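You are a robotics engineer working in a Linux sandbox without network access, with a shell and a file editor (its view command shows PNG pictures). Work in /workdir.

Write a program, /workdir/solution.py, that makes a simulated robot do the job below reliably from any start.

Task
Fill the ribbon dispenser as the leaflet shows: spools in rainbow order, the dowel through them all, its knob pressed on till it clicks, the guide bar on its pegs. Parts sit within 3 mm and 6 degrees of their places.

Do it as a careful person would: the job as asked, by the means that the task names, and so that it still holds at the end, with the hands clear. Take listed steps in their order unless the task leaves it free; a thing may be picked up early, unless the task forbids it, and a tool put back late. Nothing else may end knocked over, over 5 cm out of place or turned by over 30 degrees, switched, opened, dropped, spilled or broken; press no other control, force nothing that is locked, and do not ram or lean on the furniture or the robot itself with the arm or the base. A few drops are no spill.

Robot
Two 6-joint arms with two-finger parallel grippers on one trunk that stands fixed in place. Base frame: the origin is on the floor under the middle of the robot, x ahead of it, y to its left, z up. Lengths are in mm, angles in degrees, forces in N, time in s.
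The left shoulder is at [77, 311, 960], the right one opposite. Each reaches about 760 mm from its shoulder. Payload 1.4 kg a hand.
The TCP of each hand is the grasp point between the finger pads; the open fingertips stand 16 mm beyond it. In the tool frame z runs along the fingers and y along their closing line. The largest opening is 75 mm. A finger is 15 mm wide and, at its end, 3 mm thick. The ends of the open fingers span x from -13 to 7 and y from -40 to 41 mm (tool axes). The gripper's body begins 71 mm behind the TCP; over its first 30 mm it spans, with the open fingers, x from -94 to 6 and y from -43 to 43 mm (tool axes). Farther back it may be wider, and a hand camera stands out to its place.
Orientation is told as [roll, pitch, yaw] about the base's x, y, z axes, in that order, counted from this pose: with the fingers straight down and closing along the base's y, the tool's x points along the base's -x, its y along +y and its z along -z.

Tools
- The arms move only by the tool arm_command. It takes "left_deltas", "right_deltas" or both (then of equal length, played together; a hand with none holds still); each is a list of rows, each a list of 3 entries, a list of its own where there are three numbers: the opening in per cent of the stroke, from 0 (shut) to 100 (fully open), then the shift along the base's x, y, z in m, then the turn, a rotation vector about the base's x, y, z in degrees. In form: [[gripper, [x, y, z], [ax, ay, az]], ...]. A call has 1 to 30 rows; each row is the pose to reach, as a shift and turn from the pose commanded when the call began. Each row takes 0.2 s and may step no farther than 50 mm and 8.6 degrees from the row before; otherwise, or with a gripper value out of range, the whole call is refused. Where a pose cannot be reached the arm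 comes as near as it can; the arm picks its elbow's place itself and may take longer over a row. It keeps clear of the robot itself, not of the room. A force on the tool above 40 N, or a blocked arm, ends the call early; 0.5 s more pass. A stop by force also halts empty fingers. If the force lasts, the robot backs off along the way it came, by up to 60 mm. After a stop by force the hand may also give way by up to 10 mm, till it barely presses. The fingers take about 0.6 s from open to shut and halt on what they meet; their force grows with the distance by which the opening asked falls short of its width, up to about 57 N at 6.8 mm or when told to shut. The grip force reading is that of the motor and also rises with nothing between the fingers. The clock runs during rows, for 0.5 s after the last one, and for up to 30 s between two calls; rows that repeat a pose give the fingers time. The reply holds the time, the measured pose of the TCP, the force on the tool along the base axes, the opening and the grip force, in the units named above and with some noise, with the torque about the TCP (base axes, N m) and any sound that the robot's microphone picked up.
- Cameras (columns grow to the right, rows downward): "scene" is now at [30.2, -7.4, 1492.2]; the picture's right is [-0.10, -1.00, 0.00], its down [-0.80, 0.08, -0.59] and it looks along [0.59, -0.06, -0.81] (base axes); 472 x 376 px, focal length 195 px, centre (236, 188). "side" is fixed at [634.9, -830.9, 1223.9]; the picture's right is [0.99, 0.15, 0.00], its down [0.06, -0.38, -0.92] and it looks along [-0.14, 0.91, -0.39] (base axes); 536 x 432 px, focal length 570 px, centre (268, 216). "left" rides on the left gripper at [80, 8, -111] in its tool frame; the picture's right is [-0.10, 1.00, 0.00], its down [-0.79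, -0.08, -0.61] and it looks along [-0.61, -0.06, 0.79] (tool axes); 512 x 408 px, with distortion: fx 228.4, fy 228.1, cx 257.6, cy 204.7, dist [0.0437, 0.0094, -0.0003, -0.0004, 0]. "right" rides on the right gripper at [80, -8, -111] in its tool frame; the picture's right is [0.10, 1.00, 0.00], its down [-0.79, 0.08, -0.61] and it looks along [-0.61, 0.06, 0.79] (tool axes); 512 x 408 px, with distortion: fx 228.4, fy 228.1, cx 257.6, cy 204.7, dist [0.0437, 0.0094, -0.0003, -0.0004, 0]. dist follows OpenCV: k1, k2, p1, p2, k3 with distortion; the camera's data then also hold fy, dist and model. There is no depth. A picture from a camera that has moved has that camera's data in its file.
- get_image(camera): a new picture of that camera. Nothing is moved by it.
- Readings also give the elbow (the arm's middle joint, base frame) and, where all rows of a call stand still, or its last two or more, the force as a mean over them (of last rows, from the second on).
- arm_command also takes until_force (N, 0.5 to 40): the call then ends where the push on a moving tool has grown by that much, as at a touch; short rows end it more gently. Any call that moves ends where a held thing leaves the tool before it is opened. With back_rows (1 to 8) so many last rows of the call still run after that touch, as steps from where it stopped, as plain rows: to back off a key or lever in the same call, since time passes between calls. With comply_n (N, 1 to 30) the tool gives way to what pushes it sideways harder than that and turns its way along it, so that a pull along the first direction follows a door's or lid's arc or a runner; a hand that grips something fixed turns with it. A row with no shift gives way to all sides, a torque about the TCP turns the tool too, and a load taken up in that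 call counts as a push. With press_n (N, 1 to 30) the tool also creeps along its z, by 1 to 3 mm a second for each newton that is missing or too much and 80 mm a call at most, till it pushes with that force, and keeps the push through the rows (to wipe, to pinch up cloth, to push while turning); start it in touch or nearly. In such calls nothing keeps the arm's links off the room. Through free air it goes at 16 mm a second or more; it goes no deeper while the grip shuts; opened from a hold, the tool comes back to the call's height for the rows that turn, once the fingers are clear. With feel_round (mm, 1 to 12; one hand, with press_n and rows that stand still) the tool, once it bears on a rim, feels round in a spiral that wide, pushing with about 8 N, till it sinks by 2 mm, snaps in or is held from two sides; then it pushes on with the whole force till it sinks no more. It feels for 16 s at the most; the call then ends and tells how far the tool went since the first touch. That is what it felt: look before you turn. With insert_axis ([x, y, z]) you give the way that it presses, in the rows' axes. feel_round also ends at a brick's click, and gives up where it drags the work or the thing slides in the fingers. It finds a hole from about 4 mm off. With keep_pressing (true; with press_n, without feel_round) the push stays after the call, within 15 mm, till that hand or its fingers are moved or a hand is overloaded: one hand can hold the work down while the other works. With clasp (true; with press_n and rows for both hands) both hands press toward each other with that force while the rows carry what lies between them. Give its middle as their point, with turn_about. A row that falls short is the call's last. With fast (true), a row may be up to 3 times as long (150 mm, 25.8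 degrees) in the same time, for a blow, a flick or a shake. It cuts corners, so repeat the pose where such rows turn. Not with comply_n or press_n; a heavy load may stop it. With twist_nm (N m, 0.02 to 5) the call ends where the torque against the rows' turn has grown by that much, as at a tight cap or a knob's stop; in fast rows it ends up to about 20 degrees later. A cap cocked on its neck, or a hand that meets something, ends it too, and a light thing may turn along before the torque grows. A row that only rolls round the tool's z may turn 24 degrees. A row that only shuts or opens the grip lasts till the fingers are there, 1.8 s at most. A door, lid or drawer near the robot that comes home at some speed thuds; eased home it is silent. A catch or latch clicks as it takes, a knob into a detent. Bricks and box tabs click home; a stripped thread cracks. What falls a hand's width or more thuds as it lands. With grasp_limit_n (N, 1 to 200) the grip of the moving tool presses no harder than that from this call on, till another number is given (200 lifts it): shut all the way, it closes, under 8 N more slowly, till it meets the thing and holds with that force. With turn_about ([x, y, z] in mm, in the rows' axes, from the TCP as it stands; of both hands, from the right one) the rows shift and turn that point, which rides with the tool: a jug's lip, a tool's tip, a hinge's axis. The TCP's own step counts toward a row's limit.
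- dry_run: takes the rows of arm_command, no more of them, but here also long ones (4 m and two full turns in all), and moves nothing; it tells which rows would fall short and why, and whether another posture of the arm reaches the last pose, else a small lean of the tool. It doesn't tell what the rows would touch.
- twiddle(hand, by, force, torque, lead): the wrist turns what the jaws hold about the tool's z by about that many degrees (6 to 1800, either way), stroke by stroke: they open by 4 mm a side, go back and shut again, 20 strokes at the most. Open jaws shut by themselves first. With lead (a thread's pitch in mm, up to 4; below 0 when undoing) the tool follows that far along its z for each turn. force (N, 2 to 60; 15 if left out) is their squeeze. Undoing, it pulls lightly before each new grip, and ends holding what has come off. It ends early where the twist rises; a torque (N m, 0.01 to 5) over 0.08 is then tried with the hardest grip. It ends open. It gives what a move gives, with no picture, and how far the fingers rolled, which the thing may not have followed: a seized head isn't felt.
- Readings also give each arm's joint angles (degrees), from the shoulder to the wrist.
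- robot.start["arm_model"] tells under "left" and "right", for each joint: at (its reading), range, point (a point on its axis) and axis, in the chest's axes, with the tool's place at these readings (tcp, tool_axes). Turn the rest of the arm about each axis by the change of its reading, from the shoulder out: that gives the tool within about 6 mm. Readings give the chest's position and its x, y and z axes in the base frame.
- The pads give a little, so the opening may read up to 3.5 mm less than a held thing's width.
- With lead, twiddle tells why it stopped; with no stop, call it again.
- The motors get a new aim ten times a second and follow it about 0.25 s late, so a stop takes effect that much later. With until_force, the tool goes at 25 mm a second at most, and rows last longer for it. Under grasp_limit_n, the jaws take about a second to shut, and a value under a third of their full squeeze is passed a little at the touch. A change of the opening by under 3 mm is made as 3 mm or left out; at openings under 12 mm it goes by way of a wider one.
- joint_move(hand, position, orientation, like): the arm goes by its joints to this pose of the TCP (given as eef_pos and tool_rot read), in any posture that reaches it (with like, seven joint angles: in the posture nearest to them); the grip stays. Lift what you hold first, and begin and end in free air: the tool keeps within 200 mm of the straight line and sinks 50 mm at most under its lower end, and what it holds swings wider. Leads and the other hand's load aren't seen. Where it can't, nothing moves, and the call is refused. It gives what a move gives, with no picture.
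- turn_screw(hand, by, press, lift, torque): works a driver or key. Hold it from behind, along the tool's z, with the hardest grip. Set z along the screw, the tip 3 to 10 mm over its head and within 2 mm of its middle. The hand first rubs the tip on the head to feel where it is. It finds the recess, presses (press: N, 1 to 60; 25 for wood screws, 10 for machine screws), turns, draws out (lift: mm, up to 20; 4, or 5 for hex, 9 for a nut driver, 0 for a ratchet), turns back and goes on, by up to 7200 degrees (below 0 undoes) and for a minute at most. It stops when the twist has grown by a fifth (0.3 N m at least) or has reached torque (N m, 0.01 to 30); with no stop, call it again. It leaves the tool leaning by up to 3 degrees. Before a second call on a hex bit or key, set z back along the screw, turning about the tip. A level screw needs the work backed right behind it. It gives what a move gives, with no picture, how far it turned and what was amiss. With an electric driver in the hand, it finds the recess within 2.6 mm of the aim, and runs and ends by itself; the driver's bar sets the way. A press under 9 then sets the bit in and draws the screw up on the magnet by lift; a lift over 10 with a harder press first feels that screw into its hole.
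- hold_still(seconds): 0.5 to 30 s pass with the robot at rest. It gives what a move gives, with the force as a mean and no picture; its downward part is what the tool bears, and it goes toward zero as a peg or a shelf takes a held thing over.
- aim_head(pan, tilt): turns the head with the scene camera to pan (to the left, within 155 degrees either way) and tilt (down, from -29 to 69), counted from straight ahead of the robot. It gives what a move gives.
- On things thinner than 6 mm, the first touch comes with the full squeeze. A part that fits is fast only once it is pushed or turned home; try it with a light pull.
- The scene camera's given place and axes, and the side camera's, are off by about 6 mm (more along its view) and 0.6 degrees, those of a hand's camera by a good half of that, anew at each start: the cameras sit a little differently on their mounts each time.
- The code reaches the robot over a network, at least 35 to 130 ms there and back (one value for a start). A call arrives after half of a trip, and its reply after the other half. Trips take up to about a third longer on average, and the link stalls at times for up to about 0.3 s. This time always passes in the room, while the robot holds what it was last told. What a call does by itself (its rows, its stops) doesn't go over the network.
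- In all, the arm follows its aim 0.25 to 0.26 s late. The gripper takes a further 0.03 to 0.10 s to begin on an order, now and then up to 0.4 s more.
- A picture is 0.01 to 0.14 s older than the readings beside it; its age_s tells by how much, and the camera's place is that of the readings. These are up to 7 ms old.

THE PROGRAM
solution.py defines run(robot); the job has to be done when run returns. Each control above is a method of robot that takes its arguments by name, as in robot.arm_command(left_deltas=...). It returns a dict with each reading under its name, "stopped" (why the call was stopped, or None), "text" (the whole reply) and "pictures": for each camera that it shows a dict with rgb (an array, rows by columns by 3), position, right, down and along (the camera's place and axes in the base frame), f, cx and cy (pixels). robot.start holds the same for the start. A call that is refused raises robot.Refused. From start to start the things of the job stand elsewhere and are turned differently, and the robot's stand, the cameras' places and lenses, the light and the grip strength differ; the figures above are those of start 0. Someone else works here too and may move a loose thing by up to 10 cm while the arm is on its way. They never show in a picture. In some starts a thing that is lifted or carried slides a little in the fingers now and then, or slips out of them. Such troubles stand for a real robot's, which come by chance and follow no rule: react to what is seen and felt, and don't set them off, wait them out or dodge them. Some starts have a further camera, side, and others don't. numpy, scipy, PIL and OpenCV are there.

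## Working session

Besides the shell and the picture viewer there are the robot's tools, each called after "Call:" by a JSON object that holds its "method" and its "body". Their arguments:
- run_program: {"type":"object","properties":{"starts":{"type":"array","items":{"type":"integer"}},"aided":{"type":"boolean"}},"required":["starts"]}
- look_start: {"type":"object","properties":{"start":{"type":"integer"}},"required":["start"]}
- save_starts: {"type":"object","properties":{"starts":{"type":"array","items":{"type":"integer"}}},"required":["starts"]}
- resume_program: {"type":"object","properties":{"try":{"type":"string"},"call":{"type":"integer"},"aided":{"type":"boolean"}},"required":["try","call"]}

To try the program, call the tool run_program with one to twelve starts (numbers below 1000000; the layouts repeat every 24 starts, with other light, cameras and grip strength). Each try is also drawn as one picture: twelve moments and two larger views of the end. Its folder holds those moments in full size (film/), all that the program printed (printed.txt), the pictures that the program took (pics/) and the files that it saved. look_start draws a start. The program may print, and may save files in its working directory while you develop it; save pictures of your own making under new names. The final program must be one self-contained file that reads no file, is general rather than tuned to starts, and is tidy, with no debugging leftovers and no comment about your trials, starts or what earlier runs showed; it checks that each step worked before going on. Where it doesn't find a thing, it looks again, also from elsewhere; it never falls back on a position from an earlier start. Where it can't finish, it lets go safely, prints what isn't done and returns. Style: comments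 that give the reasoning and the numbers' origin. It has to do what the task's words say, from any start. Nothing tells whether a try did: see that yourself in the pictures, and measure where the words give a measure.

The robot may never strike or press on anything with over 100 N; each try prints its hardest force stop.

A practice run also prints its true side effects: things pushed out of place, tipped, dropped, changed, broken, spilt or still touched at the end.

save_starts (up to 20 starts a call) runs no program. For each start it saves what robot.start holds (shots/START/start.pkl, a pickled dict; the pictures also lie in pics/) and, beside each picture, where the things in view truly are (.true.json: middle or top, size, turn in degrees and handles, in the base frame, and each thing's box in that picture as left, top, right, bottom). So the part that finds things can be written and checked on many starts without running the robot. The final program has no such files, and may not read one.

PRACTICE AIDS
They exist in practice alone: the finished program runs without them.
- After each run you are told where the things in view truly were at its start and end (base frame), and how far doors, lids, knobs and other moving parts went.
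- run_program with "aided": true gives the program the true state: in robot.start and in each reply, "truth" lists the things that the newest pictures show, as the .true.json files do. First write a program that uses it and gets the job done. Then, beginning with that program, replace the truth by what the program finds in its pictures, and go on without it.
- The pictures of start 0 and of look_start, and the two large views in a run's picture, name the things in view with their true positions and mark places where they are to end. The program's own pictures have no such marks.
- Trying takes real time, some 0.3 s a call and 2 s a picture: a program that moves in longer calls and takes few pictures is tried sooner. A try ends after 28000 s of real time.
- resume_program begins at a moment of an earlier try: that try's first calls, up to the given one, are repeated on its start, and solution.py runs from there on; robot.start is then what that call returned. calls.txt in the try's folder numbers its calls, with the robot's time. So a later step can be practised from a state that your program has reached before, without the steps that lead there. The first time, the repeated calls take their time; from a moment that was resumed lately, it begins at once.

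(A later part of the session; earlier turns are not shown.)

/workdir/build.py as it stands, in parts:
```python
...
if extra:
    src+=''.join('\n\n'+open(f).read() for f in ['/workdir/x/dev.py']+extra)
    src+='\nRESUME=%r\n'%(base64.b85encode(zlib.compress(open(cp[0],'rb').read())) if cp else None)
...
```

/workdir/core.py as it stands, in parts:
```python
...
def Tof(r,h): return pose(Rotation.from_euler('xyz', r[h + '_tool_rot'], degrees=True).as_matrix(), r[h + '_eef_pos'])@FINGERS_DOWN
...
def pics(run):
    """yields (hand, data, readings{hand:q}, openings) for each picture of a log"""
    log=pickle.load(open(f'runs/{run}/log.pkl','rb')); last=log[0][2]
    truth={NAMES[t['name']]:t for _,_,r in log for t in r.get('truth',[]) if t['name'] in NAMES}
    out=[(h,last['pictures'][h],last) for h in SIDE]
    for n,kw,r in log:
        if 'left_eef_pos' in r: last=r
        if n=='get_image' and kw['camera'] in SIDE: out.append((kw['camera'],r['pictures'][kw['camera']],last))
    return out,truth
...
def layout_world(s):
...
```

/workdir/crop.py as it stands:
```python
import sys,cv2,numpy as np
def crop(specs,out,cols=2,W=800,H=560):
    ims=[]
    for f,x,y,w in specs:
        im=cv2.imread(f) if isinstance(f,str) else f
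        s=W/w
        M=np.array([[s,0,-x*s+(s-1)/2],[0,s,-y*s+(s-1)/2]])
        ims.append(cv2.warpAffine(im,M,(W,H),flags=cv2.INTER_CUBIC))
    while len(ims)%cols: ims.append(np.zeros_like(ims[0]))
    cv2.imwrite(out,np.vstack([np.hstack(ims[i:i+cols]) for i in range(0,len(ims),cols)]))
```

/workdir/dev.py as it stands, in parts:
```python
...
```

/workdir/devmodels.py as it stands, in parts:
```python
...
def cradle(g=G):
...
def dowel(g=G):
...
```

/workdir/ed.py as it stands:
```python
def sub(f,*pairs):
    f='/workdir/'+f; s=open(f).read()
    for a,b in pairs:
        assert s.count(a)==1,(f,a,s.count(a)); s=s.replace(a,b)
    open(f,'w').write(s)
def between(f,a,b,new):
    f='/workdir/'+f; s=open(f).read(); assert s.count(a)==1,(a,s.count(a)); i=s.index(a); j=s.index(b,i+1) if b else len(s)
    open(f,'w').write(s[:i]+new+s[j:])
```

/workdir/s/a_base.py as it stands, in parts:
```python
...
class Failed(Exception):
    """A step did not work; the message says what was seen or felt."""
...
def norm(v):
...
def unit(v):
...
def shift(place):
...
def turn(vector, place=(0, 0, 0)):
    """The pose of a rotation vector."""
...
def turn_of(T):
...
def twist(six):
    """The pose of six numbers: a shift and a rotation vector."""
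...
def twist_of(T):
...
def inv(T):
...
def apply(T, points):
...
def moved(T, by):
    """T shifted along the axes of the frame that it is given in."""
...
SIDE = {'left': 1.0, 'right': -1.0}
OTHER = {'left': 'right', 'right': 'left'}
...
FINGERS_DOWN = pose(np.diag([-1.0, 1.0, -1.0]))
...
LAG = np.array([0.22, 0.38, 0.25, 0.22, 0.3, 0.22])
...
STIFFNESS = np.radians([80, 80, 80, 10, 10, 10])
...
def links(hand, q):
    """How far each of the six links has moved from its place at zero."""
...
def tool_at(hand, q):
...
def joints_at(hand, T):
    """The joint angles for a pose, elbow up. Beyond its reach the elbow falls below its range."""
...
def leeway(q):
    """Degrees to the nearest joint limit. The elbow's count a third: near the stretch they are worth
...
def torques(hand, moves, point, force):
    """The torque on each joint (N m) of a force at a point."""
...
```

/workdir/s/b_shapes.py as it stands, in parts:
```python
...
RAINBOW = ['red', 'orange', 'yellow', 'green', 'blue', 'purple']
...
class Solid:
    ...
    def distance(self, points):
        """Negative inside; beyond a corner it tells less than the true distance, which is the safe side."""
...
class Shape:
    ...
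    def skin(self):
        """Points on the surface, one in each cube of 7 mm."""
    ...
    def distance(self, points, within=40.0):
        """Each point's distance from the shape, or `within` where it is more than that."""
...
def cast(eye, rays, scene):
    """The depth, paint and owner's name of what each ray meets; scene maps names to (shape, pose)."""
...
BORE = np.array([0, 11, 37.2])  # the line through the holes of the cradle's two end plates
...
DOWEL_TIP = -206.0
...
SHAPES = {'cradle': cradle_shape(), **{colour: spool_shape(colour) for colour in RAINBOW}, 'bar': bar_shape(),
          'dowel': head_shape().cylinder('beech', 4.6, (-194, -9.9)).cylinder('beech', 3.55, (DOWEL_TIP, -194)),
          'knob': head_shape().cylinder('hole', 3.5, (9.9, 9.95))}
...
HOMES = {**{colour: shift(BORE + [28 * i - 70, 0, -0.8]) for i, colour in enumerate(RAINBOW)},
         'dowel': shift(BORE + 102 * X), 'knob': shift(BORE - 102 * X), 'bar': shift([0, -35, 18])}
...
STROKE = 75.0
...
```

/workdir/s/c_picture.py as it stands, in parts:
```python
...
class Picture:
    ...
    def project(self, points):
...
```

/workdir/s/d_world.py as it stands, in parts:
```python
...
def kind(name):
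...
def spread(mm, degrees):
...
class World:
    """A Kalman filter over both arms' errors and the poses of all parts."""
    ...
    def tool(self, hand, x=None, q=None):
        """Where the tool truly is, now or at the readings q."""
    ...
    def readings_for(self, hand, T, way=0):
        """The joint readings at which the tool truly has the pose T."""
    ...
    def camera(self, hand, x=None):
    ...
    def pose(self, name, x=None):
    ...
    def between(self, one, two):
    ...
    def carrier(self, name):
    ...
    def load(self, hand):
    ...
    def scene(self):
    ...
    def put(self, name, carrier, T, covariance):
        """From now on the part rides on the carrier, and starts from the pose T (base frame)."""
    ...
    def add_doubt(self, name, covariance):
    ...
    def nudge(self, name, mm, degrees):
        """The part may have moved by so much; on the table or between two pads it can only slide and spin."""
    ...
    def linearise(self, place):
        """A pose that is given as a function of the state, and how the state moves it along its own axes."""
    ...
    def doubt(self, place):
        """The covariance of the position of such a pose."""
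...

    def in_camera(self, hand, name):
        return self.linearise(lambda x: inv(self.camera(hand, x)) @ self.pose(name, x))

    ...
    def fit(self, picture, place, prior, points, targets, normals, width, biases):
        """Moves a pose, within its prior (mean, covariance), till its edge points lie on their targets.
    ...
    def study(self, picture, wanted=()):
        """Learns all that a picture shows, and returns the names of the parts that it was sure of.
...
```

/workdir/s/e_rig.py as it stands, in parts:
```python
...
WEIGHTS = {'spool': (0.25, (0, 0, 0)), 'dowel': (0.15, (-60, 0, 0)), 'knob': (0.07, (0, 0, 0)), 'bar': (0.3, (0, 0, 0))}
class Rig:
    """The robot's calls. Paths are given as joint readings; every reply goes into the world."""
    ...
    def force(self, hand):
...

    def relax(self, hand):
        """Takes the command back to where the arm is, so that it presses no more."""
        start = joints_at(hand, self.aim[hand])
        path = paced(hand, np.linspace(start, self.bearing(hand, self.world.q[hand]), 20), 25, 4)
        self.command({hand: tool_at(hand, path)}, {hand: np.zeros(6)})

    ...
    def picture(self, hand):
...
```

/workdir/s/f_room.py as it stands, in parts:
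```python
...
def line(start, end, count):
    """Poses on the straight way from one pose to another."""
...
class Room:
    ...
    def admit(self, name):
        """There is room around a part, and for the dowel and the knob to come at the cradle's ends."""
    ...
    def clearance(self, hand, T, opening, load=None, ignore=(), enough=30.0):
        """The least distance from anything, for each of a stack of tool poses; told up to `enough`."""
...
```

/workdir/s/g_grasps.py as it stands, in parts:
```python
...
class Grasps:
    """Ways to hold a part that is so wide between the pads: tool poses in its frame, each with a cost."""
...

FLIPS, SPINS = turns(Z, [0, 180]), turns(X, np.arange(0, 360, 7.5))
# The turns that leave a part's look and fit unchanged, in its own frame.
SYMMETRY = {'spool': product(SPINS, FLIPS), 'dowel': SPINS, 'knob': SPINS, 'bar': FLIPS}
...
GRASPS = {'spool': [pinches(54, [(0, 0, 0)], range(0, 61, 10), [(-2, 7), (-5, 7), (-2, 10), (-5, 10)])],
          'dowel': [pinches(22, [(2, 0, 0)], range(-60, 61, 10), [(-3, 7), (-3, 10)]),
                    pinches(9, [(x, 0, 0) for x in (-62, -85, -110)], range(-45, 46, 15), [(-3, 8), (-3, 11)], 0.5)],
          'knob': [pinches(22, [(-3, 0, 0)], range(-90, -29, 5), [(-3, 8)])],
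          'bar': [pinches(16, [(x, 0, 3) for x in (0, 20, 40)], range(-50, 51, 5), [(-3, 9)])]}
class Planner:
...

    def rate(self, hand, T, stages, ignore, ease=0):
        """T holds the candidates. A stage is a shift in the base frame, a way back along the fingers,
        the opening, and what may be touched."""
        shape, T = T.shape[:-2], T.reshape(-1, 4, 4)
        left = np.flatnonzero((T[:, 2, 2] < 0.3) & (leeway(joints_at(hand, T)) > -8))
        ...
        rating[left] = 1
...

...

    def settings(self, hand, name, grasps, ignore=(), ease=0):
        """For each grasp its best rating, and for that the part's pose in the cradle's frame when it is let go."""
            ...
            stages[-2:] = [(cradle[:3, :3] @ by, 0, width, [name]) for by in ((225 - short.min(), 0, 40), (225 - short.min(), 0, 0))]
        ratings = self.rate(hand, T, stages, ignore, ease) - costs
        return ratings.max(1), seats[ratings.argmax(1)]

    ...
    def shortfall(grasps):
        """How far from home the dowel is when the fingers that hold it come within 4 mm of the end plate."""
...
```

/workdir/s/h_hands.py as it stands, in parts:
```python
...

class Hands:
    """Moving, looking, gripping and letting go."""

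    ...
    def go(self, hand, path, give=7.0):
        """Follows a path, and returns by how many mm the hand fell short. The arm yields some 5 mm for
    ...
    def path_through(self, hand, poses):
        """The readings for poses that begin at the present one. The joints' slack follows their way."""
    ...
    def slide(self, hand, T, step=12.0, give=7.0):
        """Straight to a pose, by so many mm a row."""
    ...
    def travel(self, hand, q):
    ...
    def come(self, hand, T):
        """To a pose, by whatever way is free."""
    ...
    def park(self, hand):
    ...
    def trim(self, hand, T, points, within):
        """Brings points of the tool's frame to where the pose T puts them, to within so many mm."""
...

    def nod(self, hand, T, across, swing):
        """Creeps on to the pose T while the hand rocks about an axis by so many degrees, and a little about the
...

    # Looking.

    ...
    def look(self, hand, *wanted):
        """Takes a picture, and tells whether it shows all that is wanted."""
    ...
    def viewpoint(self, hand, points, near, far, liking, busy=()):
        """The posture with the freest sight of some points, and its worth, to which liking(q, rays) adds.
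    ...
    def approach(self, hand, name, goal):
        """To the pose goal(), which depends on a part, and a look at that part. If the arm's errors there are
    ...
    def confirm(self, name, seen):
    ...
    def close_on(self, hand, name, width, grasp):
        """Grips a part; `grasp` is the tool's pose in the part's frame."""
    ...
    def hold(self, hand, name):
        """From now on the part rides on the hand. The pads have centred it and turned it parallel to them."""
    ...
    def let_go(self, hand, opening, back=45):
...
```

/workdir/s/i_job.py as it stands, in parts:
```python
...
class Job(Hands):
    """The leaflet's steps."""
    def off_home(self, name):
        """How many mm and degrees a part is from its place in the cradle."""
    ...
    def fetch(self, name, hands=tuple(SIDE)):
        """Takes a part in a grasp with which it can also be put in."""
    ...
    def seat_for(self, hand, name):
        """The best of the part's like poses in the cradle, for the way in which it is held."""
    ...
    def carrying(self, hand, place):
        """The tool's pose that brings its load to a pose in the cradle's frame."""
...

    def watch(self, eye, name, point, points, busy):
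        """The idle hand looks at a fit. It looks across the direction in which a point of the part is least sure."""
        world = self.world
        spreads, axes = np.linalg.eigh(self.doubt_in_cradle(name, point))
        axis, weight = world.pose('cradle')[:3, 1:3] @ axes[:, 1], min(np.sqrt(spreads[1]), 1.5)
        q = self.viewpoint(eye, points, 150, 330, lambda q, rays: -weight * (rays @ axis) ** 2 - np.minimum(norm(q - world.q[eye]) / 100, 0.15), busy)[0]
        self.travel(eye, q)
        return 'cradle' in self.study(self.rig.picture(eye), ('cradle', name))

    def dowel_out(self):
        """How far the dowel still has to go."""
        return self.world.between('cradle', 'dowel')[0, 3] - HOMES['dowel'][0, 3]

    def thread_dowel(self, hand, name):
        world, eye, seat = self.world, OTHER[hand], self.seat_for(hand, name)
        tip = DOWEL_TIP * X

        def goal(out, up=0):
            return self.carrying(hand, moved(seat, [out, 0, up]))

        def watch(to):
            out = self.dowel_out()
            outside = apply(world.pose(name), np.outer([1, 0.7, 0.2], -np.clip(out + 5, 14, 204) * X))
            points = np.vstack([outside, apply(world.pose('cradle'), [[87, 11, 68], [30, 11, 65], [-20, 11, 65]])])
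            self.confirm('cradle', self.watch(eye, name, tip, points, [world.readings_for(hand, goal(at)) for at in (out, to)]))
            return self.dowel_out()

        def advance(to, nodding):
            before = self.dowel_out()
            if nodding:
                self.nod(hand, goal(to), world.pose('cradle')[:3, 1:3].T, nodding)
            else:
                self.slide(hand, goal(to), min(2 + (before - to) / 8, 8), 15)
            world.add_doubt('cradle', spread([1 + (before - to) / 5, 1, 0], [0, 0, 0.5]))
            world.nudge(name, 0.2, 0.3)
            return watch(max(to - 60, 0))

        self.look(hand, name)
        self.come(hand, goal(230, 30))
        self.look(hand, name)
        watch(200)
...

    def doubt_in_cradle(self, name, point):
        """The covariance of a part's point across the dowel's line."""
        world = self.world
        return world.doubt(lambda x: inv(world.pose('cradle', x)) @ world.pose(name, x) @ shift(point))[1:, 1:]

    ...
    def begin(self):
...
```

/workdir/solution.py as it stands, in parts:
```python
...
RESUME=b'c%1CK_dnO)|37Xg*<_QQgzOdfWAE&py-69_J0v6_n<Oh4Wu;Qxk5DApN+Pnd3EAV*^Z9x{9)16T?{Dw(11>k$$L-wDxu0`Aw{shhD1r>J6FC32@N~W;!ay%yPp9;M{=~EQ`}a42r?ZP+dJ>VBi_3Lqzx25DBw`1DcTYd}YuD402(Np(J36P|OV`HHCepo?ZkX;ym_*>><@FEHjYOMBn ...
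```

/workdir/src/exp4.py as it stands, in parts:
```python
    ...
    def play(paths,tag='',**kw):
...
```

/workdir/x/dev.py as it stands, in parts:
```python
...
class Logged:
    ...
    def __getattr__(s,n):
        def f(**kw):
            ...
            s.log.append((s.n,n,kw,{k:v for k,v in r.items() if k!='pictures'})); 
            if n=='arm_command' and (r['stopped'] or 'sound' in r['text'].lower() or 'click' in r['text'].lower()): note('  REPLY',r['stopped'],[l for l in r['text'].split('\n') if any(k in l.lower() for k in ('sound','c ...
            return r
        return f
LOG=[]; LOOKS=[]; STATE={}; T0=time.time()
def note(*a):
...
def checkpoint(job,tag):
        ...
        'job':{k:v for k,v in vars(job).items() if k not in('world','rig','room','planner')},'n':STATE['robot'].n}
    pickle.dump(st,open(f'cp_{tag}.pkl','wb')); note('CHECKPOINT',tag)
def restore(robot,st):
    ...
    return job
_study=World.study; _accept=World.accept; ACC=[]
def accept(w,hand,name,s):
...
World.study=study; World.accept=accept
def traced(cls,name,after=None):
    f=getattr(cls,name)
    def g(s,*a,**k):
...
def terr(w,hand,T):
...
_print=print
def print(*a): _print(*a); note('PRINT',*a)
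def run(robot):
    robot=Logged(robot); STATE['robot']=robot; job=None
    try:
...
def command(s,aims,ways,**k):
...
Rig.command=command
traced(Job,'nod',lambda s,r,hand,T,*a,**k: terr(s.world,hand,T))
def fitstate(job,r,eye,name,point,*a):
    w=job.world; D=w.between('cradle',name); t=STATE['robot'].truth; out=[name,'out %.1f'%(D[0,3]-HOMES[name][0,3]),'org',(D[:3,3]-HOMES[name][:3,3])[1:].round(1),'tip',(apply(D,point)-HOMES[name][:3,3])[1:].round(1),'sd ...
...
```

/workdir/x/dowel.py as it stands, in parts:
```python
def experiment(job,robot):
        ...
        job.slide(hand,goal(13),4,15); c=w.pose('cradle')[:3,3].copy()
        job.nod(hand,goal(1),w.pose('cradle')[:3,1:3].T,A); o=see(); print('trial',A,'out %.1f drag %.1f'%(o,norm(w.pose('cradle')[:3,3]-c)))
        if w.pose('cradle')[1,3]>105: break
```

View /workdir/pics/g.png

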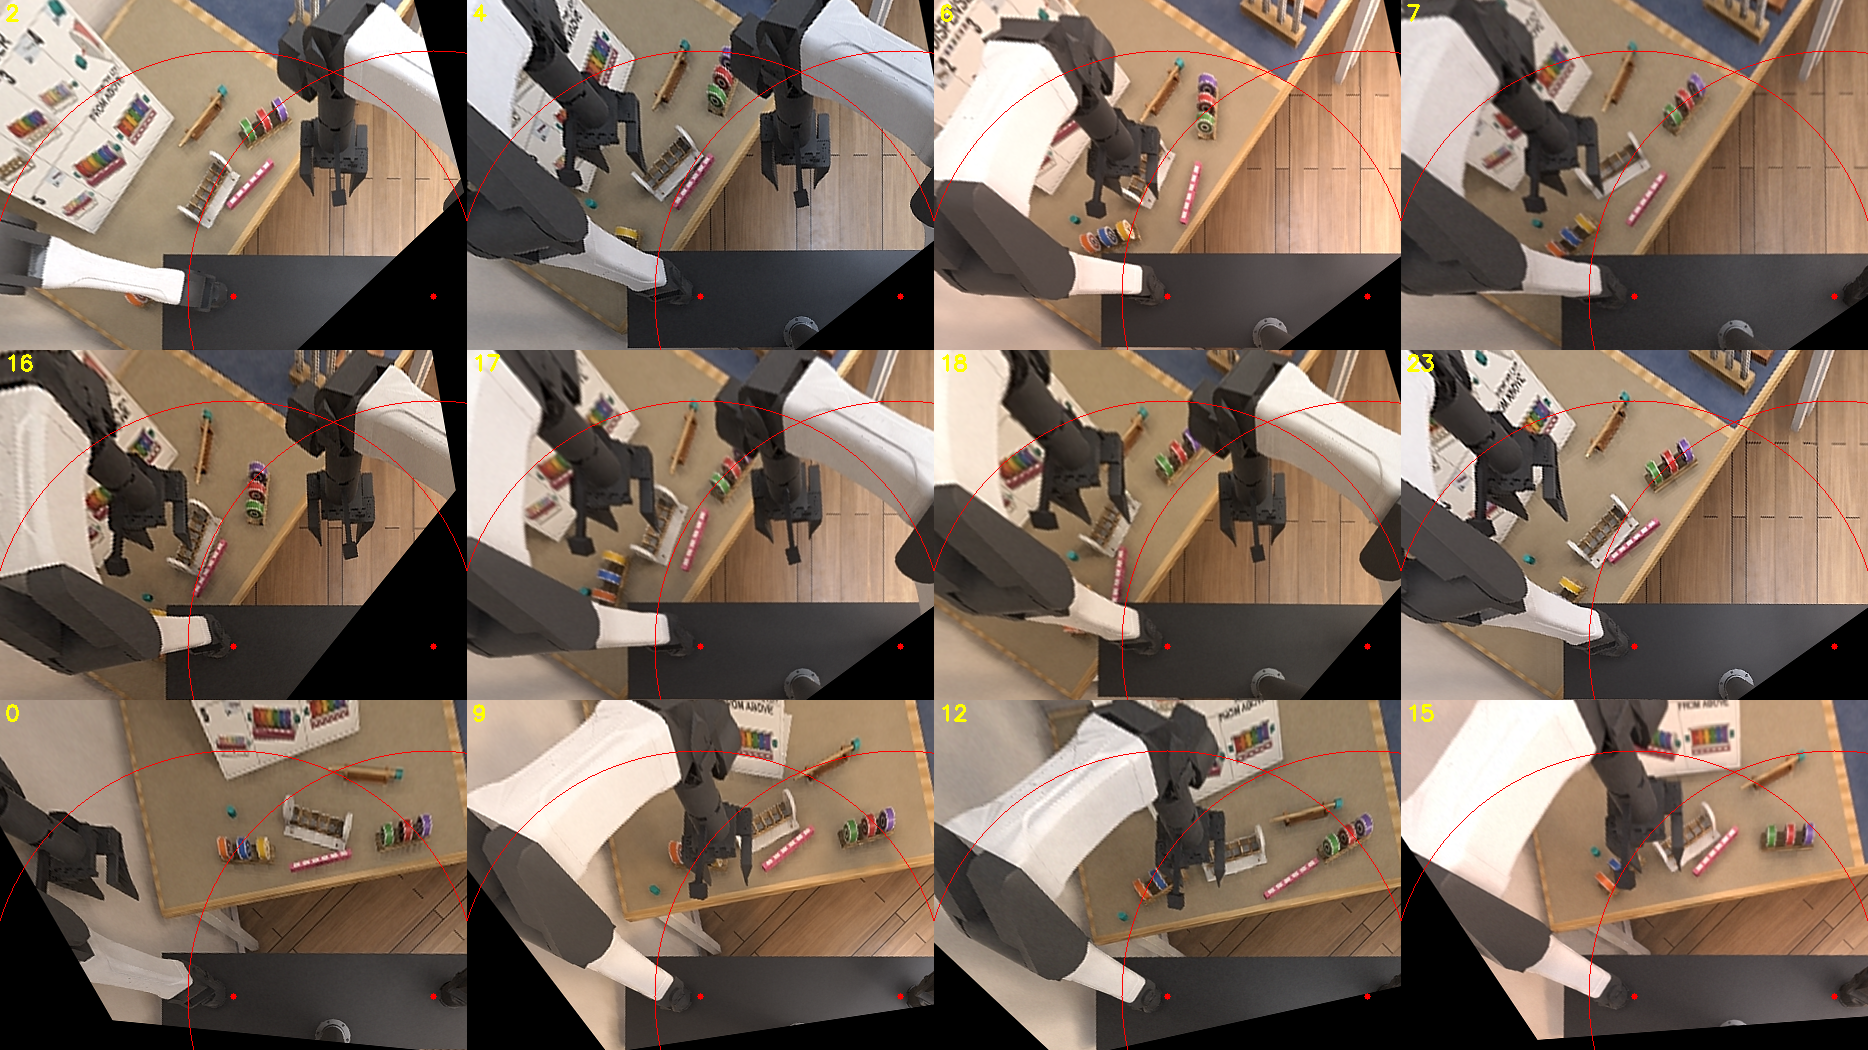

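```bash
cd /workdir && cat > /tmp/e.py <<'E'
from ed import *
sub('s/d_world.py',('''    def in_camera(self, hand, name):''','''    def pin(self, place, within):
        """Learns that such a pose lies at the origin, to within so many mm along each axis."""
        now, J = self.linearise(place)
        J = now[:3, :3] @ J[:3]
        gain = self.P @ J.T @ np.linalg.inv(J @ self.P @ J.T + np.diag(np.square(within)))
        self.x, self.P = self.x - gain @ now[:3, 3], self.P - gain @ J @ self.P

    def in_camera(self, hand, name):'''))
sub('s/e_rig.py',('''    def relax(self, hand):''','''    def press(self, rests, forces, rows):
        """Both hands push with these forces while they are where the readings `rests` put them."""
        aims = {}
        for hand, rest in rests.items():
            goal = rest + self.effort(hand, self.world.q[hand], np.zeros(3), forces[hand])
            aims[hand] = tool_at(hand, np.linspace(joints_at(hand, self.aim[hand]), goal, rows + 1)[[*range(1, rows + 1), -1, -1]])
        return self.command(aims, {})

    def relax(self, hand):'''))
between('s/g_grasps.py','    def rate(','    def settings(','''    def rate(self, hand, T, stages, ignore, ease=0, push=0 * Z):
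        """T holds the candidates. A stage is a shift in the base frame, a way back along the fingers,
        the opening, and what may be touched. At T the hand may have to push with some force."""
        shape, T = T.shape[:-2], T.reshape(-1, 4, 4)
        q = joints_at(hand, T)
        effort = torques(hand, links(hand, q), T[:, :3, 3], push) / STIFFNESS
        left = np.flatnonzero((T[:, 2, 2] < 0.3) & (leeway(q) > -8))
        rating = np.zeros(len(T))
        rating[left] = 1
        if len(left):
            rating[left] = np.minimum(1, (leeway(self.world.readings_for(hand, T[left]) + effort[left]) - 2 + ease) / 10)
            left = left[rating[left] > 0]
        for by, back, opening, touched in stages:
            if not len(left):
                break
            poses = moved(T[left], by) @ shift(-back * Z)
            q = self.world.readings_for(hand, poses)
            rating[left] = np.minimum(rating[left], (leeway(q) - 2 + ease) / 10)
            poses, left = poses[rating[left] > 0], left[rating[left] > 0]
            if len(left):
                gap = self.room.clearance(hand, poses, min(opening, STROKE), None, (*touched, *ignore), 6.0)
                rating[left] = np.minimum(rating[left], (gap - 0.8 + ease) / 5)
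                left = left[rating[left] > 0]
        # Of about equally easy poses, the one nearest to upright is best, or the one that a push bends least.
        cost = 0.03 * norm(effort) if push.any() else 0.3 * (1 + T[:, 2, 2])
        return np.where(rating > 0, np.sqrt(np.abs(rating)) - cost, -np.inf).reshape(shape)

    def takings(self, hand, name, grasps, ignore=(), then=(15 * Z, 45 * Z), push=0 * Z):
        """For each grasp its best rating, and the tool's pose in the part's frame for that."""
        turned, width = SYMMETRY[kind(name)] @ grasps.poses[:, None], grasps.width
        stages = [(0 * Z, back, width + 6, []) for back in (0, 20, 50)] + [(by, 0, width, [name]) for by in (0 * Z, *then)]
        ratings = self.rate(hand, self.world.pose(name) @ turned, stages, ignore, 0, push)
        return ratings.max(1), turned[np.arange(len(turned)), ratings.argmax(1)]

''')
sub('s/g_grasps.py',('''ratings = self.rate(hand, T, stages, ignore, ease) - costs''','''ratings = self.rate(hand, T, stages, ignore, ease, PRESS * cradle[:3, 0] * (name == 'knob')) - costs'''),
('''FLIPS, SPINS =''','''PRESS = 20.0
FLIPS, SPINS ='''))
between('s/h_hands.py','    def nod(','    # Looking.','''    def wiggle(self, hand, pivot, twists):
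        """Moves the tool by twists, one a row, about a point and along the cradle's axes."""
        frame = pose(self.world.pose('cradle')[:3, :3], pivot)
        return self.go(hand, self.path_through(hand, frame @ twist(twists) @ inv(frame) @ self.world.tool(hand)), 15)

''')
sub('s/h_hands.py',('''class Hands:''','''def course(*legs):
    """Rows on straight legs from zero. A leg is its number of rows and the twist at its end."""
    ends = [np.zeros(6)] + [np.array(end, float) for _, end in legs]
    return np.vstack([np.linspace(a, b, rows + 1)[1:] for (rows, _), a, b in zip(legs, ends, ends[1:])])


class Hands:'''))
between('s/i_job.py','    def watch(','    def doubt_in_cradle(','''    def watch(self, eye, name, point, points, busy):
        """The idle hand looks at a fit. It looks across the direction in which a point of the part is least sure."""
        world = self.world
        spreads, axes = np.linalg.eigh(self.doubt_in_cradle(name, point))
        axis, weight = world.pose('cradle')[:3, :3] @ axes[:, -1], np.clip(2 * np.sqrt(spreads[-1]) - 0.8, 0, 1.5)
        q = self.viewpoint(eye, points, 150, 330, lambda q, rays: -weight * (rays @ axis) ** 2 - np.minimum(norm(q - world.q[eye]) / 60, 0.25), busy)[0]
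        self.travel(eye, q)
        self.confirm('cradle', 'cradle' in self.study(self.rig.picture(eye), ('cradle', name)))

    def dowel_out(self):
        """How far the dowel still has to go."""
        return self.world.between('cradle', 'dowel')[0, 3] - HOMES['dowel'][0, 3]

    def pin_dowel(self):
        """The holes that the dowel has entered leave it only so much play."""
        world, out = self.world, self.dowel_out()
        for x, entered in ((87, 184), (-87, 10)):
            if out < entered + 9:
                world.pin(lambda state: shift(-BORE) @ inv(world.pose('cradle', state)) @ world.pose('dowel', state) @ shift((x - 102 - out) * X),
                          [1000] + [0.5 if out < entered - 2 else 1.2] * 2)

    def watch_dowel(self, hand, seat, to):
        world, out = self.world, self.dowel_out()
        outside = apply(world.pose('dowel'), np.outer([1, 0.7, 0.2], -np.clip(out + 5, 14, 204) * X))
        points = np.vstack([outside, apply(world.pose('cradle'), [[87, 11, 68], [30, 11, 65], [-20, 11, 65]])])
        busy = [world.readings_for(hand, self.carrying(hand, moved(seat, at * X))) for at in (out, to)]
        self.watch(OTHER[hand], 'dowel', DOWEL_TIP * X if out > 193 else 0 * X, points, busy)
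        self.pin_dowel()
        return self.dowel_out()

    def work_in(self, hand, catch, centre):
        world = self.world
        before = catch + 2.5 - self.dowel_out()
        legs = [(2, [before, 0, 0, 0, 0, 0])]
        if centre:
            legs += [(2, [before, 0, 0, 0, 0, (-1) ** i * swing]) for i, swing in enumerate(np.arange(2.4, 0.7, -0.2))]
        legs += [(2, [before, 0, 0, 0, 0, 0]), (4, [before - 5, 0, 0, 0, -1.2, 0]), (12, [before - 7, 0, 0, 0, 1.2, 0]), (12, [before - 8.5, 0, 0, 0, -1.2, 0]),
                 (3, [before - 8.5, 0, 0, 0, 0, 0])]
        self.wiggle(hand, world.tool(hand)[:3, 3], course(*legs))

    def start_dowel(self, hand):
        world, name, tip = self.world, 'dowel', DOWEL_TIP * X
        seat = self.seat_for(hand, name)

        def goal(out, up=0):
            return self.carrying(hand, moved(seat, [out, 0, up]))

        self.look(hand, name)
        self.come(hand, goal(230, 30))
        self.look(hand, name)
        self.watch_dowel(hand, seat, 200)
        self.slide(hand, goal(206))
        for _ in range(4):
            for _ in range(3):
                self.look(hand, name)
                self.watch_dowel(hand, seat, 170)
                if np.trace(self.doubt_in_cradle(name, tip)[1:, 1:]) < 0.9 ** 2:
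                    break
            self.slide(hand, goal(201), 4)
            self.trim(hand, goal(201), apply(world.between(hand, name), [tip]), 1.5)
            self.slide(hand, goal(189), 3, 15)
            world.add_doubt('cradle', spread([3, 1.5, 0], [0, 0, 1.5]))
            if self.watch_dowel(hand, seat, 130) < 193:
                return seat
            self.slide(hand, goal(206))
        raise Failed('the tip did not find the hole')

    def push_dowel(self, hand, seat, end):
        world = self.world
        for to, catch in ((178, 184), (125, None), (75, None), (26, None), (15, None), (4, 10), (0, None)):
            to = max(to, end)
            for tried in range(6):
                before = self.dowel_out()
                if before < to + (4 if to else 1.5):
                    break
                if catch:
                    self.work_in(hand, catch, True)
                elif tried:
                    self.work_in(hand, before, False)
                else:
                    self.slide(hand, self.carrying(hand, moved(seat, to * X)), min(2 + (before - to) / 8, 8), 15)
                world.add_doubt('cradle', spread([2 + (before - to) / 5, 1.5, 0], [0, 0, 1.5]))
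                self.watch_dowel(hand, seat, max(to - 60, 0))
            else:
                raise Failed(f'the dowel is stuck {self.dowel_out():.0f} mm short')

    def leave_dowel(self, hand):
        world, out = self.world, self.dowel_out()
        world.put('dowel', 'cradle', world.pose('cradle') @ moved(HOMES['dowel'], [out, 0, -0.7]), spread([1.5, 0.3, 0.3], 0.15 if out < 9 else 1))
        self.let_go(hand, world.opening[hand] + 10)
        self.look(hand, 'dowel')

    def take_head(self, hands, push):
        """Grips the head of the dowel that lies in the cradle. Returns the hand."""
        world, grasps, options = self.world, GRASPS['dowel'][0], []
        axis = world.pose('cradle')[:3, 0]
        for hand in hands:
            ratings, poses = self.planner.takings(hand, 'dowel', grasps, [OTHER[hand]] * (not push), [-self.dowel_out() * axis], -push * axis)
            ratings = ratings - grasps.costs
            options.append((ratings.max(), hand, poses[ratings.argmax()]))
        rating, hand, grasp = max(options, key=lambda option: option[0])
        if rating == -np.inf:
            raise Failed("no grasp for the dowel's head")
        if not push:
            self.park(OTHER[hand])
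        self.close_on(hand, 'dowel', grasps.width, grasp)
        self.hold(hand, 'dowel')
        world.nudge('cradle', 1.5, 1.5)
        self.look(hand, 'cradle')
        self.pin_dowel()
        return hand

    def thread_dowel(self, hand, name):
        world = self.world
        seat = self.start_dowel(hand)
        end = self.planner.shortfall(Grasps(round(world.opening[hand] + 1.2), world.between(name, hand)[None], 0))[0]
        end = end if end > 6 else 0
        self.push_dowel(hand, seat, end)
        if end:
            self.leave_dowel(hand)
            hand = self.take_head(SIDE, 0)
            spin = twist_of(world.between('cradle', name))[3]
            self.push_dowel(hand, HOMES[name] @ turn(spin * X), 0)
        self.leave_dowel(hand)

''')
sub('s/i_job.py',('''        """The covariance of a part's point across the dowel's line."""
        world = self.world
        return world.doubt(lambda x: inv(world.pose('cradle', x)) @ world.pose(name, x) @ shift(point))[1:, 1:]''','''        """The covariance of a part's point along the cradle's axes."""
        world, axes = self.world, self.world.between('cradle', name)[:3, :3]
        return axes @ world.doubt(lambda x: inv(world.pose('cradle', x)) @ world.pose(name, x) @ shift(point)) @ axes.T'''))
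sub('x/dev.py',("traced(Job,'nod',lambda s,r,hand,T,*a,**k: terr(s.world,hand,T))","traced(Job,'wiggle',lambda s,r,hand,*a,**k: [hand[0],'short %.1f'%r,'F',s.rig.force(hand)])"))
E
python3 /tmp/e.py; grep -n "text" runs/005_start0/*.py 2>/dev/null | head; python3 - <<'E'
import pickle
L=pickle.load(open('/workdir/runs/011_start0/log.pkl','rb'))
print(L[-3][3]['text']); print(L[-3][3].keys())
E
```

```text
clock: 492.7
left_eef_pos: [421.3, -79.7, 848.8]
left_tool_rot: [76.8, -49.6, -77.5]
left_wrist_force: [-0.9, 0.3, -0.3]
left_mean force: [-0.28, 0.16, 0.46]
left_torque: [-0.01, -0.02, 0.02]
left_opening: 59.8
left_gripper_force: 0.0
left_joint angles: [63.9, 51.7, 0.0, 101.2, -42.5, 154.8, -21.1]
left_elbow: [160.2, 96.2, 1122.9]
right_eef_pos: [526.7, -50.6, 786.0]
right_tool_rot: [0.7, -19.3, 70.5]
right_wrist_force: [-0.2, -0.2, 1.2]
right_mean force: [-1.22, -0.42, -0.2]
right_torque: [0.0, -0.02, -0.04]
right_opening: 20.6
right_gripper_force: 56.9
right_joint angles: [27.0, 63.3, 0.0, 51.8, 51.1, 76.3, -42.0]
right_elbow: [288.0, -184.0, 1079.0]
right joints allow a turn about the tool's z of: [160.0, -70.0]
chest position: [-0.2, -0.0, 960.0]
chest axes: [[1.0, 0.0, 0.0], [0.0, 1.0, 0.0], [0.0, 0.0, 1.0]]
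head pan, tilt: [-5.5, 54.0]
dict_keys(['stopped', 'text', 'clock', 'left_eef_pos', 'left_tool_rot', 'left_wrist_force', 'left_mean force', 'left_torque', 'left_opening', 'left_gripper_force', 'left_joint angles', 'left_elbow', 'right_eef_pos', 'right_tool_rot', 'right_wrist_force', 'right_mean force', 'right_torque', 'right_opening', 'right_gripper_force', 'right_joint angles', 'right_elbow', "right joints allow a turn about the tool's z of", 'chest position', 'chest axes', 'head pan, tilt', 'truth'])Traceback (most recent call last):
  File "/tmp/e.py", line 70, in <module>
    between('s/i_job.py','    def watch(','    def doubt_in_cradle(','''    def watch(self, eye, name, point, points, busy):
    ~~~~~~~^^^^^^^^^^^^^^^^^^^^^^^^^^^^^^^^^^^^^^^^^^^^^^^^^^^^^^^^^^^^^^^^^^^^^^^^^^^^^^^^^^^^^^^^^^^^^^^^^^^^^^^^^^^^^^^^^
            """The idle hand looks at a fit. It looks across the direction in which a point of the part is least sure."""
            ^^^^^^^^^^^^^^^^^^^^^^^^^^^^^^^^^^^^^^^^^^^^^^^^^^^^^^^^^^^^^^^^^^^^^^^^^^^^^^^^^^^^^^^^^^^^^^^^^^^^^^^^^^^^^
    ...<122 lines>...
    
    
    ''')
    ^^^^
  File "/workdir/ed.py", line 7, in between
    f='/workdir/'+f; s=open(f).read(); assert s.count(a)==1,(a,s.count(a)); i=s.index(a); j=s.index(b,i+1) if b else len(s)
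                                              ^^^^^^^^^^^^^
AssertionError: ('    def watch(', 2)
```

```bash
cd /workdir && python3 - <<'E'
s=open('/tmp/e.py').read()
s="from ed import *\n"+s[s.index("between('s/i_job.py'"):].replace("'    def watch(','    def doubt","'    def watch(self, eye','    def doubt")
exec(s)
E
cat > /tmp/e.py <<'E'
from ed import *
sub('s/i_job.py',('''    def doubt_in_cradle(''','''    def knob_out(self):
        """How far the knob still has to go on the dowel."""
        return -204 - self.world.between('dowel', 'knob')[0, 3]

    def meet_knob(self, hand, name):
        world, other, seat = self.world, OTHER[hand], self.seat_for(hand, name)

        def goal(out, up=0):
            return self.carrying(hand, moved(seat, [-out, 0, up - 0.7]))

        self.approach(hand, 'cradle', lambda: goal(40, 25))
        self.slide(hand, goal(26))
        self.look(hand, name)
        for _ in range(3):
            points = np.vstack([apply(world.pose(name), [[10, 0, 0]]), apply(world.pose('cradle'), [[-102, 11, 41], [-87, 11, 68], [-30, 11, 65]])])
            self.watch(other, name, 10 * X, points, [])
            if np.trace(self.doubt_in_cradle(name, 10 * X)) < 0.7 ** 2:
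                break
        self.take_head([other], PRESS)
        self.look(hand, name)
        self.slide(hand, goal(16), 4)
        self.look(hand, name)
        return goal

    def set_bar(self, hand, name):
        world, seat = self.world, self.seat_for(hand, name)

        def goal(up):
            return self.carrying(hand, moved(seat, up * Z))

        def watch():
            points = np.vstack([apply(world.pose(name), [[x, 0, 10] for x in (-80, 80)]), apply(world.pose('cradle'), [[x, 11, 68] for x in (-87, 87)])])
            self.watch(OTHER[hand], name, 70 * X, points, [world.readings_for(hand, goal(0))])

        self.approach(hand, 'cradle', lambda: goal(60))
        self.slide(hand, goal(16))
        for _ in range(3):
            self.look(hand, name)
            watch()
            if np.trace(self.doubt_in_cradle(name, 70 * X)) < 0.6 ** 2:
                break
        return goal, watch

    def doubt_in_cradle('''))
sub('x/dev.py',("if n=='arm_command' and (r['stopped'] or 'sound' in r['text'].lower() or 'click' in r['text'].lower()): note('  REPLY',r['stopped'],[l for l in r['text'].split('\\n') if any(k in l.lower() for k in ('sound','click','thud','heard','felt'))])",
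"odd=[l for l in r['text'].split('\\n') if l.strip() and not l.startswith(('clock','left','right','chest','head pan'))]\n            if n=='arm_command' and (r['stopped'] or odd): note('  REPLY',r['stopped'],odd,[k for k in r if not k.startswith(('clock','left','right','chest','head pan'))])"))
E
python3 /tmp/e.py
cat > x/all1.py <<'E'
def tr(job,name):
    return ' '.join(map(str,fitstate(job,0,0,name,{'dowel':DOWEL_TIP*X,'knob':10*X,'bar':70*X}[name])))
def dowel_exp(job,robot):
    w=job.world
    job.fetch('dowel'); hand=w.carrier('dowel'); seat=job.start_dowel(hand)
    end=job.planner.shortfall(Grasps(round(w.opening[hand]+1.2),w.between('dowel',hand)[None],0))[0]; note('end',end)
    if end>6:
        job.push_dowel(hand,seat,end); job.leave_dowel(hand); hand=job.take_head(SIDE,0); seat=HOMES['dowel']@turn(twist_of(w.between('cradle','dowel'))[3]*X)
    job.push_dowel(hand,seat,15); checkpoint(job,'d15')
    for k in range(4):
        c=w.pose('cradle')[:3,3].copy(); n=robot.n
        job.push_dowel(hand,seat,4); print('far shoulder calls',robot.n-n,'drag %.1f'%norm(w.pose('cradle')[:3,3]-c))
        if k<3:
            job.wiggle(hand,w.tool(hand)[:3,3],course((6,[11,0,0,0,0,0]),(3,[11,(-1)**k,0,0,0.4*(k-1),1.5*(-1)**k])))
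            w.add_doubt('cradle',spread([2,1.5,0],[0,0,1.5])); job.watch_dowel(hand,seat,0)
    job.push_dowel(hand,seat,0); job.leave_dowel(hand); print('dowel',job.off_home('dowel')); checkpoint(job,'dowel')
def knob_exp(job,robot):
    w=job.world; rig=job.rig
    job.fetch('knob',['left']); hand='left'; other='right'
    goal=job.meet_knob(hand,'knob'); checkpoint(job,'met')
    def see():
        w.add_doubt('cradle',spread([3,1.5,0],[0,0,1.5])); job.look(hand,'cradle'); job.pin_dowel(); job.look(other,'cradle'); note('knob_out %.1f'%job.knob_out(),tr(job,'knob'),'|',tr(job,'dowel'),'F',rig.force(hand),rig.force(other))
        return job.knob_out()
    see(); job.slide(hand,goal(14),3); job.trim(hand,goal(14),np.zeros((1,3)),0.7); job.slide(hand,goal(7),2,15); o=see()
    for k in range(4):
        if o<10: break
        job.slide(hand,goal(14),3,15); y=[0,0.8,-0.8,0][k]
        job.wiggle(hand,w.tool(hand)[:3,3],course((3,[0,y,-3.5,0,0,0]),(3,[6,y,-3.5,0,0,0]),(10,[8,y,3.5,0,0,0]),(10,[9,y,-3.5,0,0,0]),(3,[9,y,0,0,0,0]))); o=see()
    checkpoint(job,'engaged'); print('knob out',o,k)
    if o<11:
        rests={h:w.q[h].copy() for h in SIDE}; T0={h:w.tool(h) for h in SIDE}; ax=w.pose('cradle')[:3,0]
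        for F in (2,4,6,9,12,15,19,24,30):
            st=rig.press(rests,{hand:F*ax,other:-F*ax},6)
            for h in SIDE:
                d=w.tool(h)@inv(T0[h]); R=w.pose('cradle')[:3,:3]
                note('press',F,h[0],'moved',((w.tool(h)-T0[h])[:3,3]@R).round(1),(turn_of(d)@R).round(1),'F',(rig.force(h)@R).round(1),'cmd off %.0f'%norm((rig.aim[h]-tool_at(h,w.q[h]))[:3,3]),'knob_out %.1f'%job.knob_out())
            o=see()
            if st or 'click' in rig.reply['text']: break
            if any('click' in r['text'] for _,_,_,r in robot.log[-4:]): break
        print('pressed',F,st,o)
        rig.press({h:w.q[h].copy() for h in SIDE},{h:0*X for h in SIDE},12); see()
    job.leave_dowel(other); job.park(other)
    w.put('knob','cradle',w.pose('knob'),spread(1.5,2)); job.let_go(hand,32); job.look(hand,'knob'); print('knob',job.off_home('knob')); checkpoint(job,'knob')
def bar_exp(job,robot):
    w=job.world; rig=job.rig
    job.fetch('bar'); hand=w.carrier('bar'); goal,watch=job.set_bar(hand,'bar'); checkpoint(job,'barup')
    for k in range(4):
        job.slide(hand,goal(13),3); job.trim(hand,goal(13),apply(w.between(hand,'bar'),[[70,0,0],[-70,0,0]]),0.8); note(tr(job,'bar'))
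        job.slide(hand,goal(4),2,15); w.nudge('cradle',1,0.5); watch(); up=w.between('cradle','bar')[2,3]-18; print('bar up %.1f'%up)
        if up<7: break
        a=np.arange(56)*2*np.pi/14; r=np.minimum(np.arange(56)/8,1)*np.linspace(5,2,56)
        job.wiggle(hand,w.pose('bar')[:3,3],np.c_[r*np.cos(a),r*np.sin(a),-np.minimum(np.arange(56),4),0*a,0*a,0.6*np.sin(a*2.7)]); w.nudge('cradle',3,1.5); watch(); up=w.between('cradle','bar')[2,3]-18; print('bar up %.1f after spiral'%up)
        if up<7: break
    job.slide(hand,goal(-1),2,15); watch()
    w.put('bar','cradle',w.pose('bar'),spread(1.5,2)); job.let_go(hand,24); job.look(hand,'bar'); print('bar',job.off_home('bar')); checkpoint(job,'bar')
def experiment(job,robot):
    if not RESUME:
        job.begin()
        for n in RAINBOW:
            ok=job.fit(n); print(n,ok,np.round(job.off_home(n),1))
        checkpoint(job,'spools')
    for f in (dowel_exp,knob_exp,bar_exp):
        try: f(job,robot)
        except Failed as e:
            print(f.__name__,'FAILED',e)
            if any(job.world.load(h) for h in SIDE): break
E
python3 build.py x/all1.py
```

```text
1994 lines
```

```bash
cd /workdir && cat > fake.py <<'E'
"""fake.py layouts [exp.py] : the program's logic on a robot without errors, contacts or pictures"""
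from core import *
exec(open('x/dev.py').read().split('_study=World.study')[0])
class Refused(Exception): pass
class Fake:
    Refused=Refused
    def __init__(s,n):
        s.start=pickle.load(open(f'shots/{n}/start.pkl','rb')); s.T={h:Tof(s.start,h) for h in SIDE}; s.op={h:75. for h in SIDE}; s.clock=0; s.n=0; s.truth={}; s.log=[]; s.rows=0
    def reply(s):
        r={'clock':s.clock,'stopped':None,'text':'click' if getattr(s,'click',0) else ''}; s.click=0
        for h in SIDE:
            T=s.T[h]@inv(FINGERS_DOWN); r.update({h+'_eef_pos':T[:3,3],h+'_tool_rot':Rotation.from_matrix(T[:3,:3]).as_euler('xyz',degrees=True),h+'_opening':s.op[h],h+'_wrist_force':np.zeros(3)})
        return r
    def arm_command(s,**k):
        s.n+=1; w=s.job.world
        for h in SIDE:
            rows=k.get(h+'_deltas')
            if rows:
                assert 1<=len(rows)<=30,len(rows)
                a=np.array([[0,0,0]]+[r[1] for r in rows])*1000; b=np.array([[0,0,0]]+[r[2] for r in rows])
                assert norm(np.diff(a,axis=0)).max()<50 and norm(np.diff(b,axis=0)).max()<8.6,('step',norm(np.diff(a,axis=0)).max(),norm(np.diff(b,axis=0)).max())
                if not getattr(s,'pressing',0): s.T[h]=pose(turn(b[-1])[:3,:3]@s.job.rig.aim[h][:3,:3],s.job.rig.aim[h][:3,3]+a[-1])
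                o=rows[-1][0]*.75
                if o<1 and s.op[h]>1 and not w.load(h) and s.job.rig.grip[h]==0:
                    p=s.T[h][:3,3]+8*s.T[h][:3,2]; n=min(w.parts,key=lambda n:SHAPES[n].distance(apply(inv(w.pose(n)),p[None]),500)[0])
                    s.op[h]={'spool':54,'knob':22,'bar':16,'cradle':60,'dowel':22 if norm(w.pose('dowel')[:3,3]-p)<25 else 9}[kind(n)]-1.2
                elif o>=1: s.op[h]=o
                n=len(rows)
        s.clock+=0.2*n+0.8; return s.reply()
    def get_image(s,camera): s.n+=1; s.clock+=1.5; return {'pictures':s.start['pictures']}
LAG[:]=0
for k in WEIGHTS: WEIGHTS[k]=(0,WEIGHTS[k][1])
def fstudy(w,p,wanted=()):
    cam=w.camera(p.hand); seen=set(); sc=w.scene()
    for n in w.parts:
        pts=apply(w.pose(n),SHAPES[n].skin[::3]); c=apply(inv(cam),pts); uv=p.project(c); ok=(c[:,2]>40)&(uv>5).all(1)&(uv<p.size-5).all(1)&(norm(c)<700)
        if ok.any():
            own=cast(cam[:3,3],unit(pts[ok]-cam[:3,3]),sc)[2]
            if (own==n).sum()>0.2*min(len(pts),100): seen.add(n); w.misses[n]=0
    w.P*=0.05; p.blind=np.zeros(p.size[::-1],np.float32); note('look',p.hand[0],wanted or '',*['MISS '+n for n in wanted if n not in seen]); return seen
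World.study=fstudy
_press=Rig.press
def fpress(s,rests,forces,*a,**k):
    s.robot.pressing=1; s.robot.click=max(norm(f) for f in forces.values())>11; r=_press(s,rests,forces,*a,**k); s.robot.pressing=0; return r
Rig.press=fpress
src=open('x/dev.py').read(); exec(src[src.index('def traced'):src.index('def run(robot)')]); exec(src[src.index('def fitstate'):])
def checkpoint(job,tag): note('CHECKPOINT',tag)
RESUME=None
if len(sys.argv)>2: exec(open(sys.argv[2]).read())
for n in eval(sys.argv[1]+',') if ',' in sys.argv[1] or sys.argv[1].isdigit() else eval(sys.argv[1]):
    robot=Fake(n); STATE['robot']=robot; LOG.clear(); job=Job(robot); robot.job=job; w0,_=layout_world(n); w=job.world; t0=time.time()
    for k in w0.parts: w.put(k,'table',w0.pose(k),spread(0.5,0.5)); job.room.admit(k)
    w.bedded=set(w0.bedded); _print('--- layout',n)
    try: experiment(job,robot)
    except Exception: print(traceback.format_exc())
    _print('sim %.0fs real %.0fs calls %d'%(robot.clock,time.time()-t0,robot.n),flush=True); open(f'/tmp/fake{n}.txt','w').write('\n'.join(LOG)+'\n')
E
export OMP_NUM_THREADS=1; (python3 fake.py 0 x/all1.py > /tmp/a.txt 2>&1 & python3 fake.py 3 x/all1.py > /tmp/b.txt 2>&1; wait); cat /tmp/a.txt /tmp/b.txt
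```

```text
--- layout 0
red True [0. 0.]
orange True [0. 0.]
yellow True [0. 0.]
green True [0. 0.]
blue True [0. 0.]
purple True [0. 0.]
far shoulder calls 0 drag 0.0
far shoulder calls 3 drag 0.7
far shoulder calls 3 drag 0.5
far shoulder calls 3 drag 0.6
dowel (np.float64(0.7000080720092513), np.float64(0.00011459665254114654))
knob out 6.991857875369419 0
pressed 12 None 6.991857875360324
knob (np.float64(7.036350065124919), np.float64(0.004552265199884186))
bar up 4.0
bar (np.float64(1.0), np.float64(0.00011459665254114654))
sim 569s real 69s calls 267
--- layout 3
red True [0. 0.]
orange True [0. 0.]
yellow True [0. 0.]
green: the green was not seen where it was expected
green True [0. 0.]
blue True [0. 0.]
purple True [0. 0.]
dowel_exp FAILED the cradle was not seen where it was expected
sim 215s real 37s calls 115
```

```bash
cd /workdir && grep -A45 "fetch dowel" /tmp/fake0.txt | cut -c1-200; tail -12 /tmp/fake3.txt | cut -c1-200
```

```text
109   205s fetch dowel
109   205s park left
109   205s close_on right dowel 22
109   205s approach right dowel
111   210s look r ('dowel',)
112   211s slide r err [-0. -0. -0.] 0.0° F [0. 0. 0.]
113   213s look r ('dowel',)
114   214s slide r err [-0. -0. -0.] 0.0° F [0. 0. 0.]
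115   215s set_grip r 0 -> 20.8
116   217s slide r err [-0. -0. -0.] 0.0° F [0. 0. 0.]
116   217s seat_for dowel held [-4.9  0.   7.7] axis [ 0.94 -0.   -0.34] seat [102.  11.  37.]
117   219s look r ('dowel',)
119   223s look r ('dowel',)
121   229s look l ('cradle', 'dowel')
121   229s watch dowel out 230.0 org [-0. 30.] tip [-0. 30.] sd [0.03 0.05 0.09] cradle [554.  48.]
122   231s slide r err [-0.  0.  0.] 0.0° F [0. 0. 0.]
123   232s look r ('dowel',)
124   234s look l ('cradle', 'dowel')
124   234s watch dowel out 206.0 org [-0.  0.] tip [-0.  0.] sd [0.02 0.03 0.03] cradle [554.  48.]
125   236s slide r err [-0. -0.  0.] 0.0° F [0. 0. 0.]
126   238s slide r err [-0. -0. -0.] 0.0° F [0. 0. 0.]
127   239s look l ('cradle', 'dowel')
127   239s watch dowel out 189.0 org [-0. -0.] tip [-0. -0.] sd [0.68 1.74 0.07] cradle [554.  48.]
127   239s end 7.563664686338772
130   253s look l ('cradle', 'dowel')
130   253s watch dowel out 178.0 org [0. 0.] tip [0. 0.] sd [0.96 1.71 0.11] cradle [554.  48.]
131   256s slide r err [-0. -0. -0.] 0.0° F [0. 0. 0.]
133   260s look l ('cradle', 'dowel')
133   260s watch dowel out 125.0 org [ 0. -0.] tip [ 0. -0.] sd [2.83 1.39 0.14] cradle [554.  48.]
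134   263s slide r err [-0. -0. -0.] 0.0° F [0. 0. 0.]
135   264s look l ('cradle', 'dowel')
135   264s watch dowel out 75.0 org [ 0. -0.] tip [ 0. -0.] sd [2.76 1.11 0.13] cradle [554.  48.]
136   267s slide r err [ 0. -0. -0.] 0.0° F [0. 0. 0.]
138   271s look l ('cradle', 'dowel') MISS dowel
138   271s watch dowel out 26.0 org [ 0. -0.] tip [ 0. -0.] sd [2.71 0.84 0.15] cradle [554.  48.]
139   273s slide r err [ 0. -0. -0.] 0.0° F [0. 0. 0.]
140   275s look l ('cradle', 'dowel') MISS dowel
140   275s watch dowel out 15.0 org [ 0. -0.] tip [ 0. -0.] sd [1.12 0.77 0.1 ] cradle [554.  48.]
145   296s look l ('cradle', 'dowel') MISS dowel
145   296s watch dowel out 4.0 org [ 0. -0.] tip [ 0. -0.] sd [0.83 0.72 0.14] cradle [554.  48.]
145   296s let_go right 30.8
146   297s set_grip r 30.8 -> 30.800000000000004
147   299s slide r err [-0. -0. -0.] 0.0° F [0. 0. 0.]
148   300s look r ('dowel',)
148   300s park left
150   306s close_on right dowel 22
103   191s approach right dowel
105   196s look r ('dowel',)
106   198s slide r err [-0. -0. -0.] 0.0° F [0. 0. 0.]
107   199s look r ('dowel',)
108   201s slide r err [-0. -0.  0.] 0.0° F [0. 0. 0.]
109   202s set_grip r 0 -> 20.8
110   204s slide r err [-0.  0. -0.] 0.0° F [0. 0. 0.]
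110   204s seat_for dowel held [-5.   0.   9.7] axis [0.98 0.   0.17] seat [102.  11.  37.]
111   206s look r ('dowel',)
113   209s look r ('dowel',)
115   215s look l ('cradle', 'dowel') MISS cradle
115   215s PRINT dowel_exp FAILED the cradle was not seen where it was expected
```

```bash
cd /workdir && ls runs/012_start0/pics | tail -5; python3 - <<'E'
import cv2,glob,numpy as np
f=sorted(glob.glob('/workdir/runs/012_start0/pics/*left.png'))
ims=[cv2.resize(cv2.imread(x),None,fx=2,fy=2,interpolation=cv2.INTER_CUBIC) for x in (f[-9],f[-1])]
cv2.imwrite('/workdir/pics/g.png',np.hstack(ims))
E
```

```text
259_left.png
262_left.json
262_left.png
265_left.json
265_left.png
```

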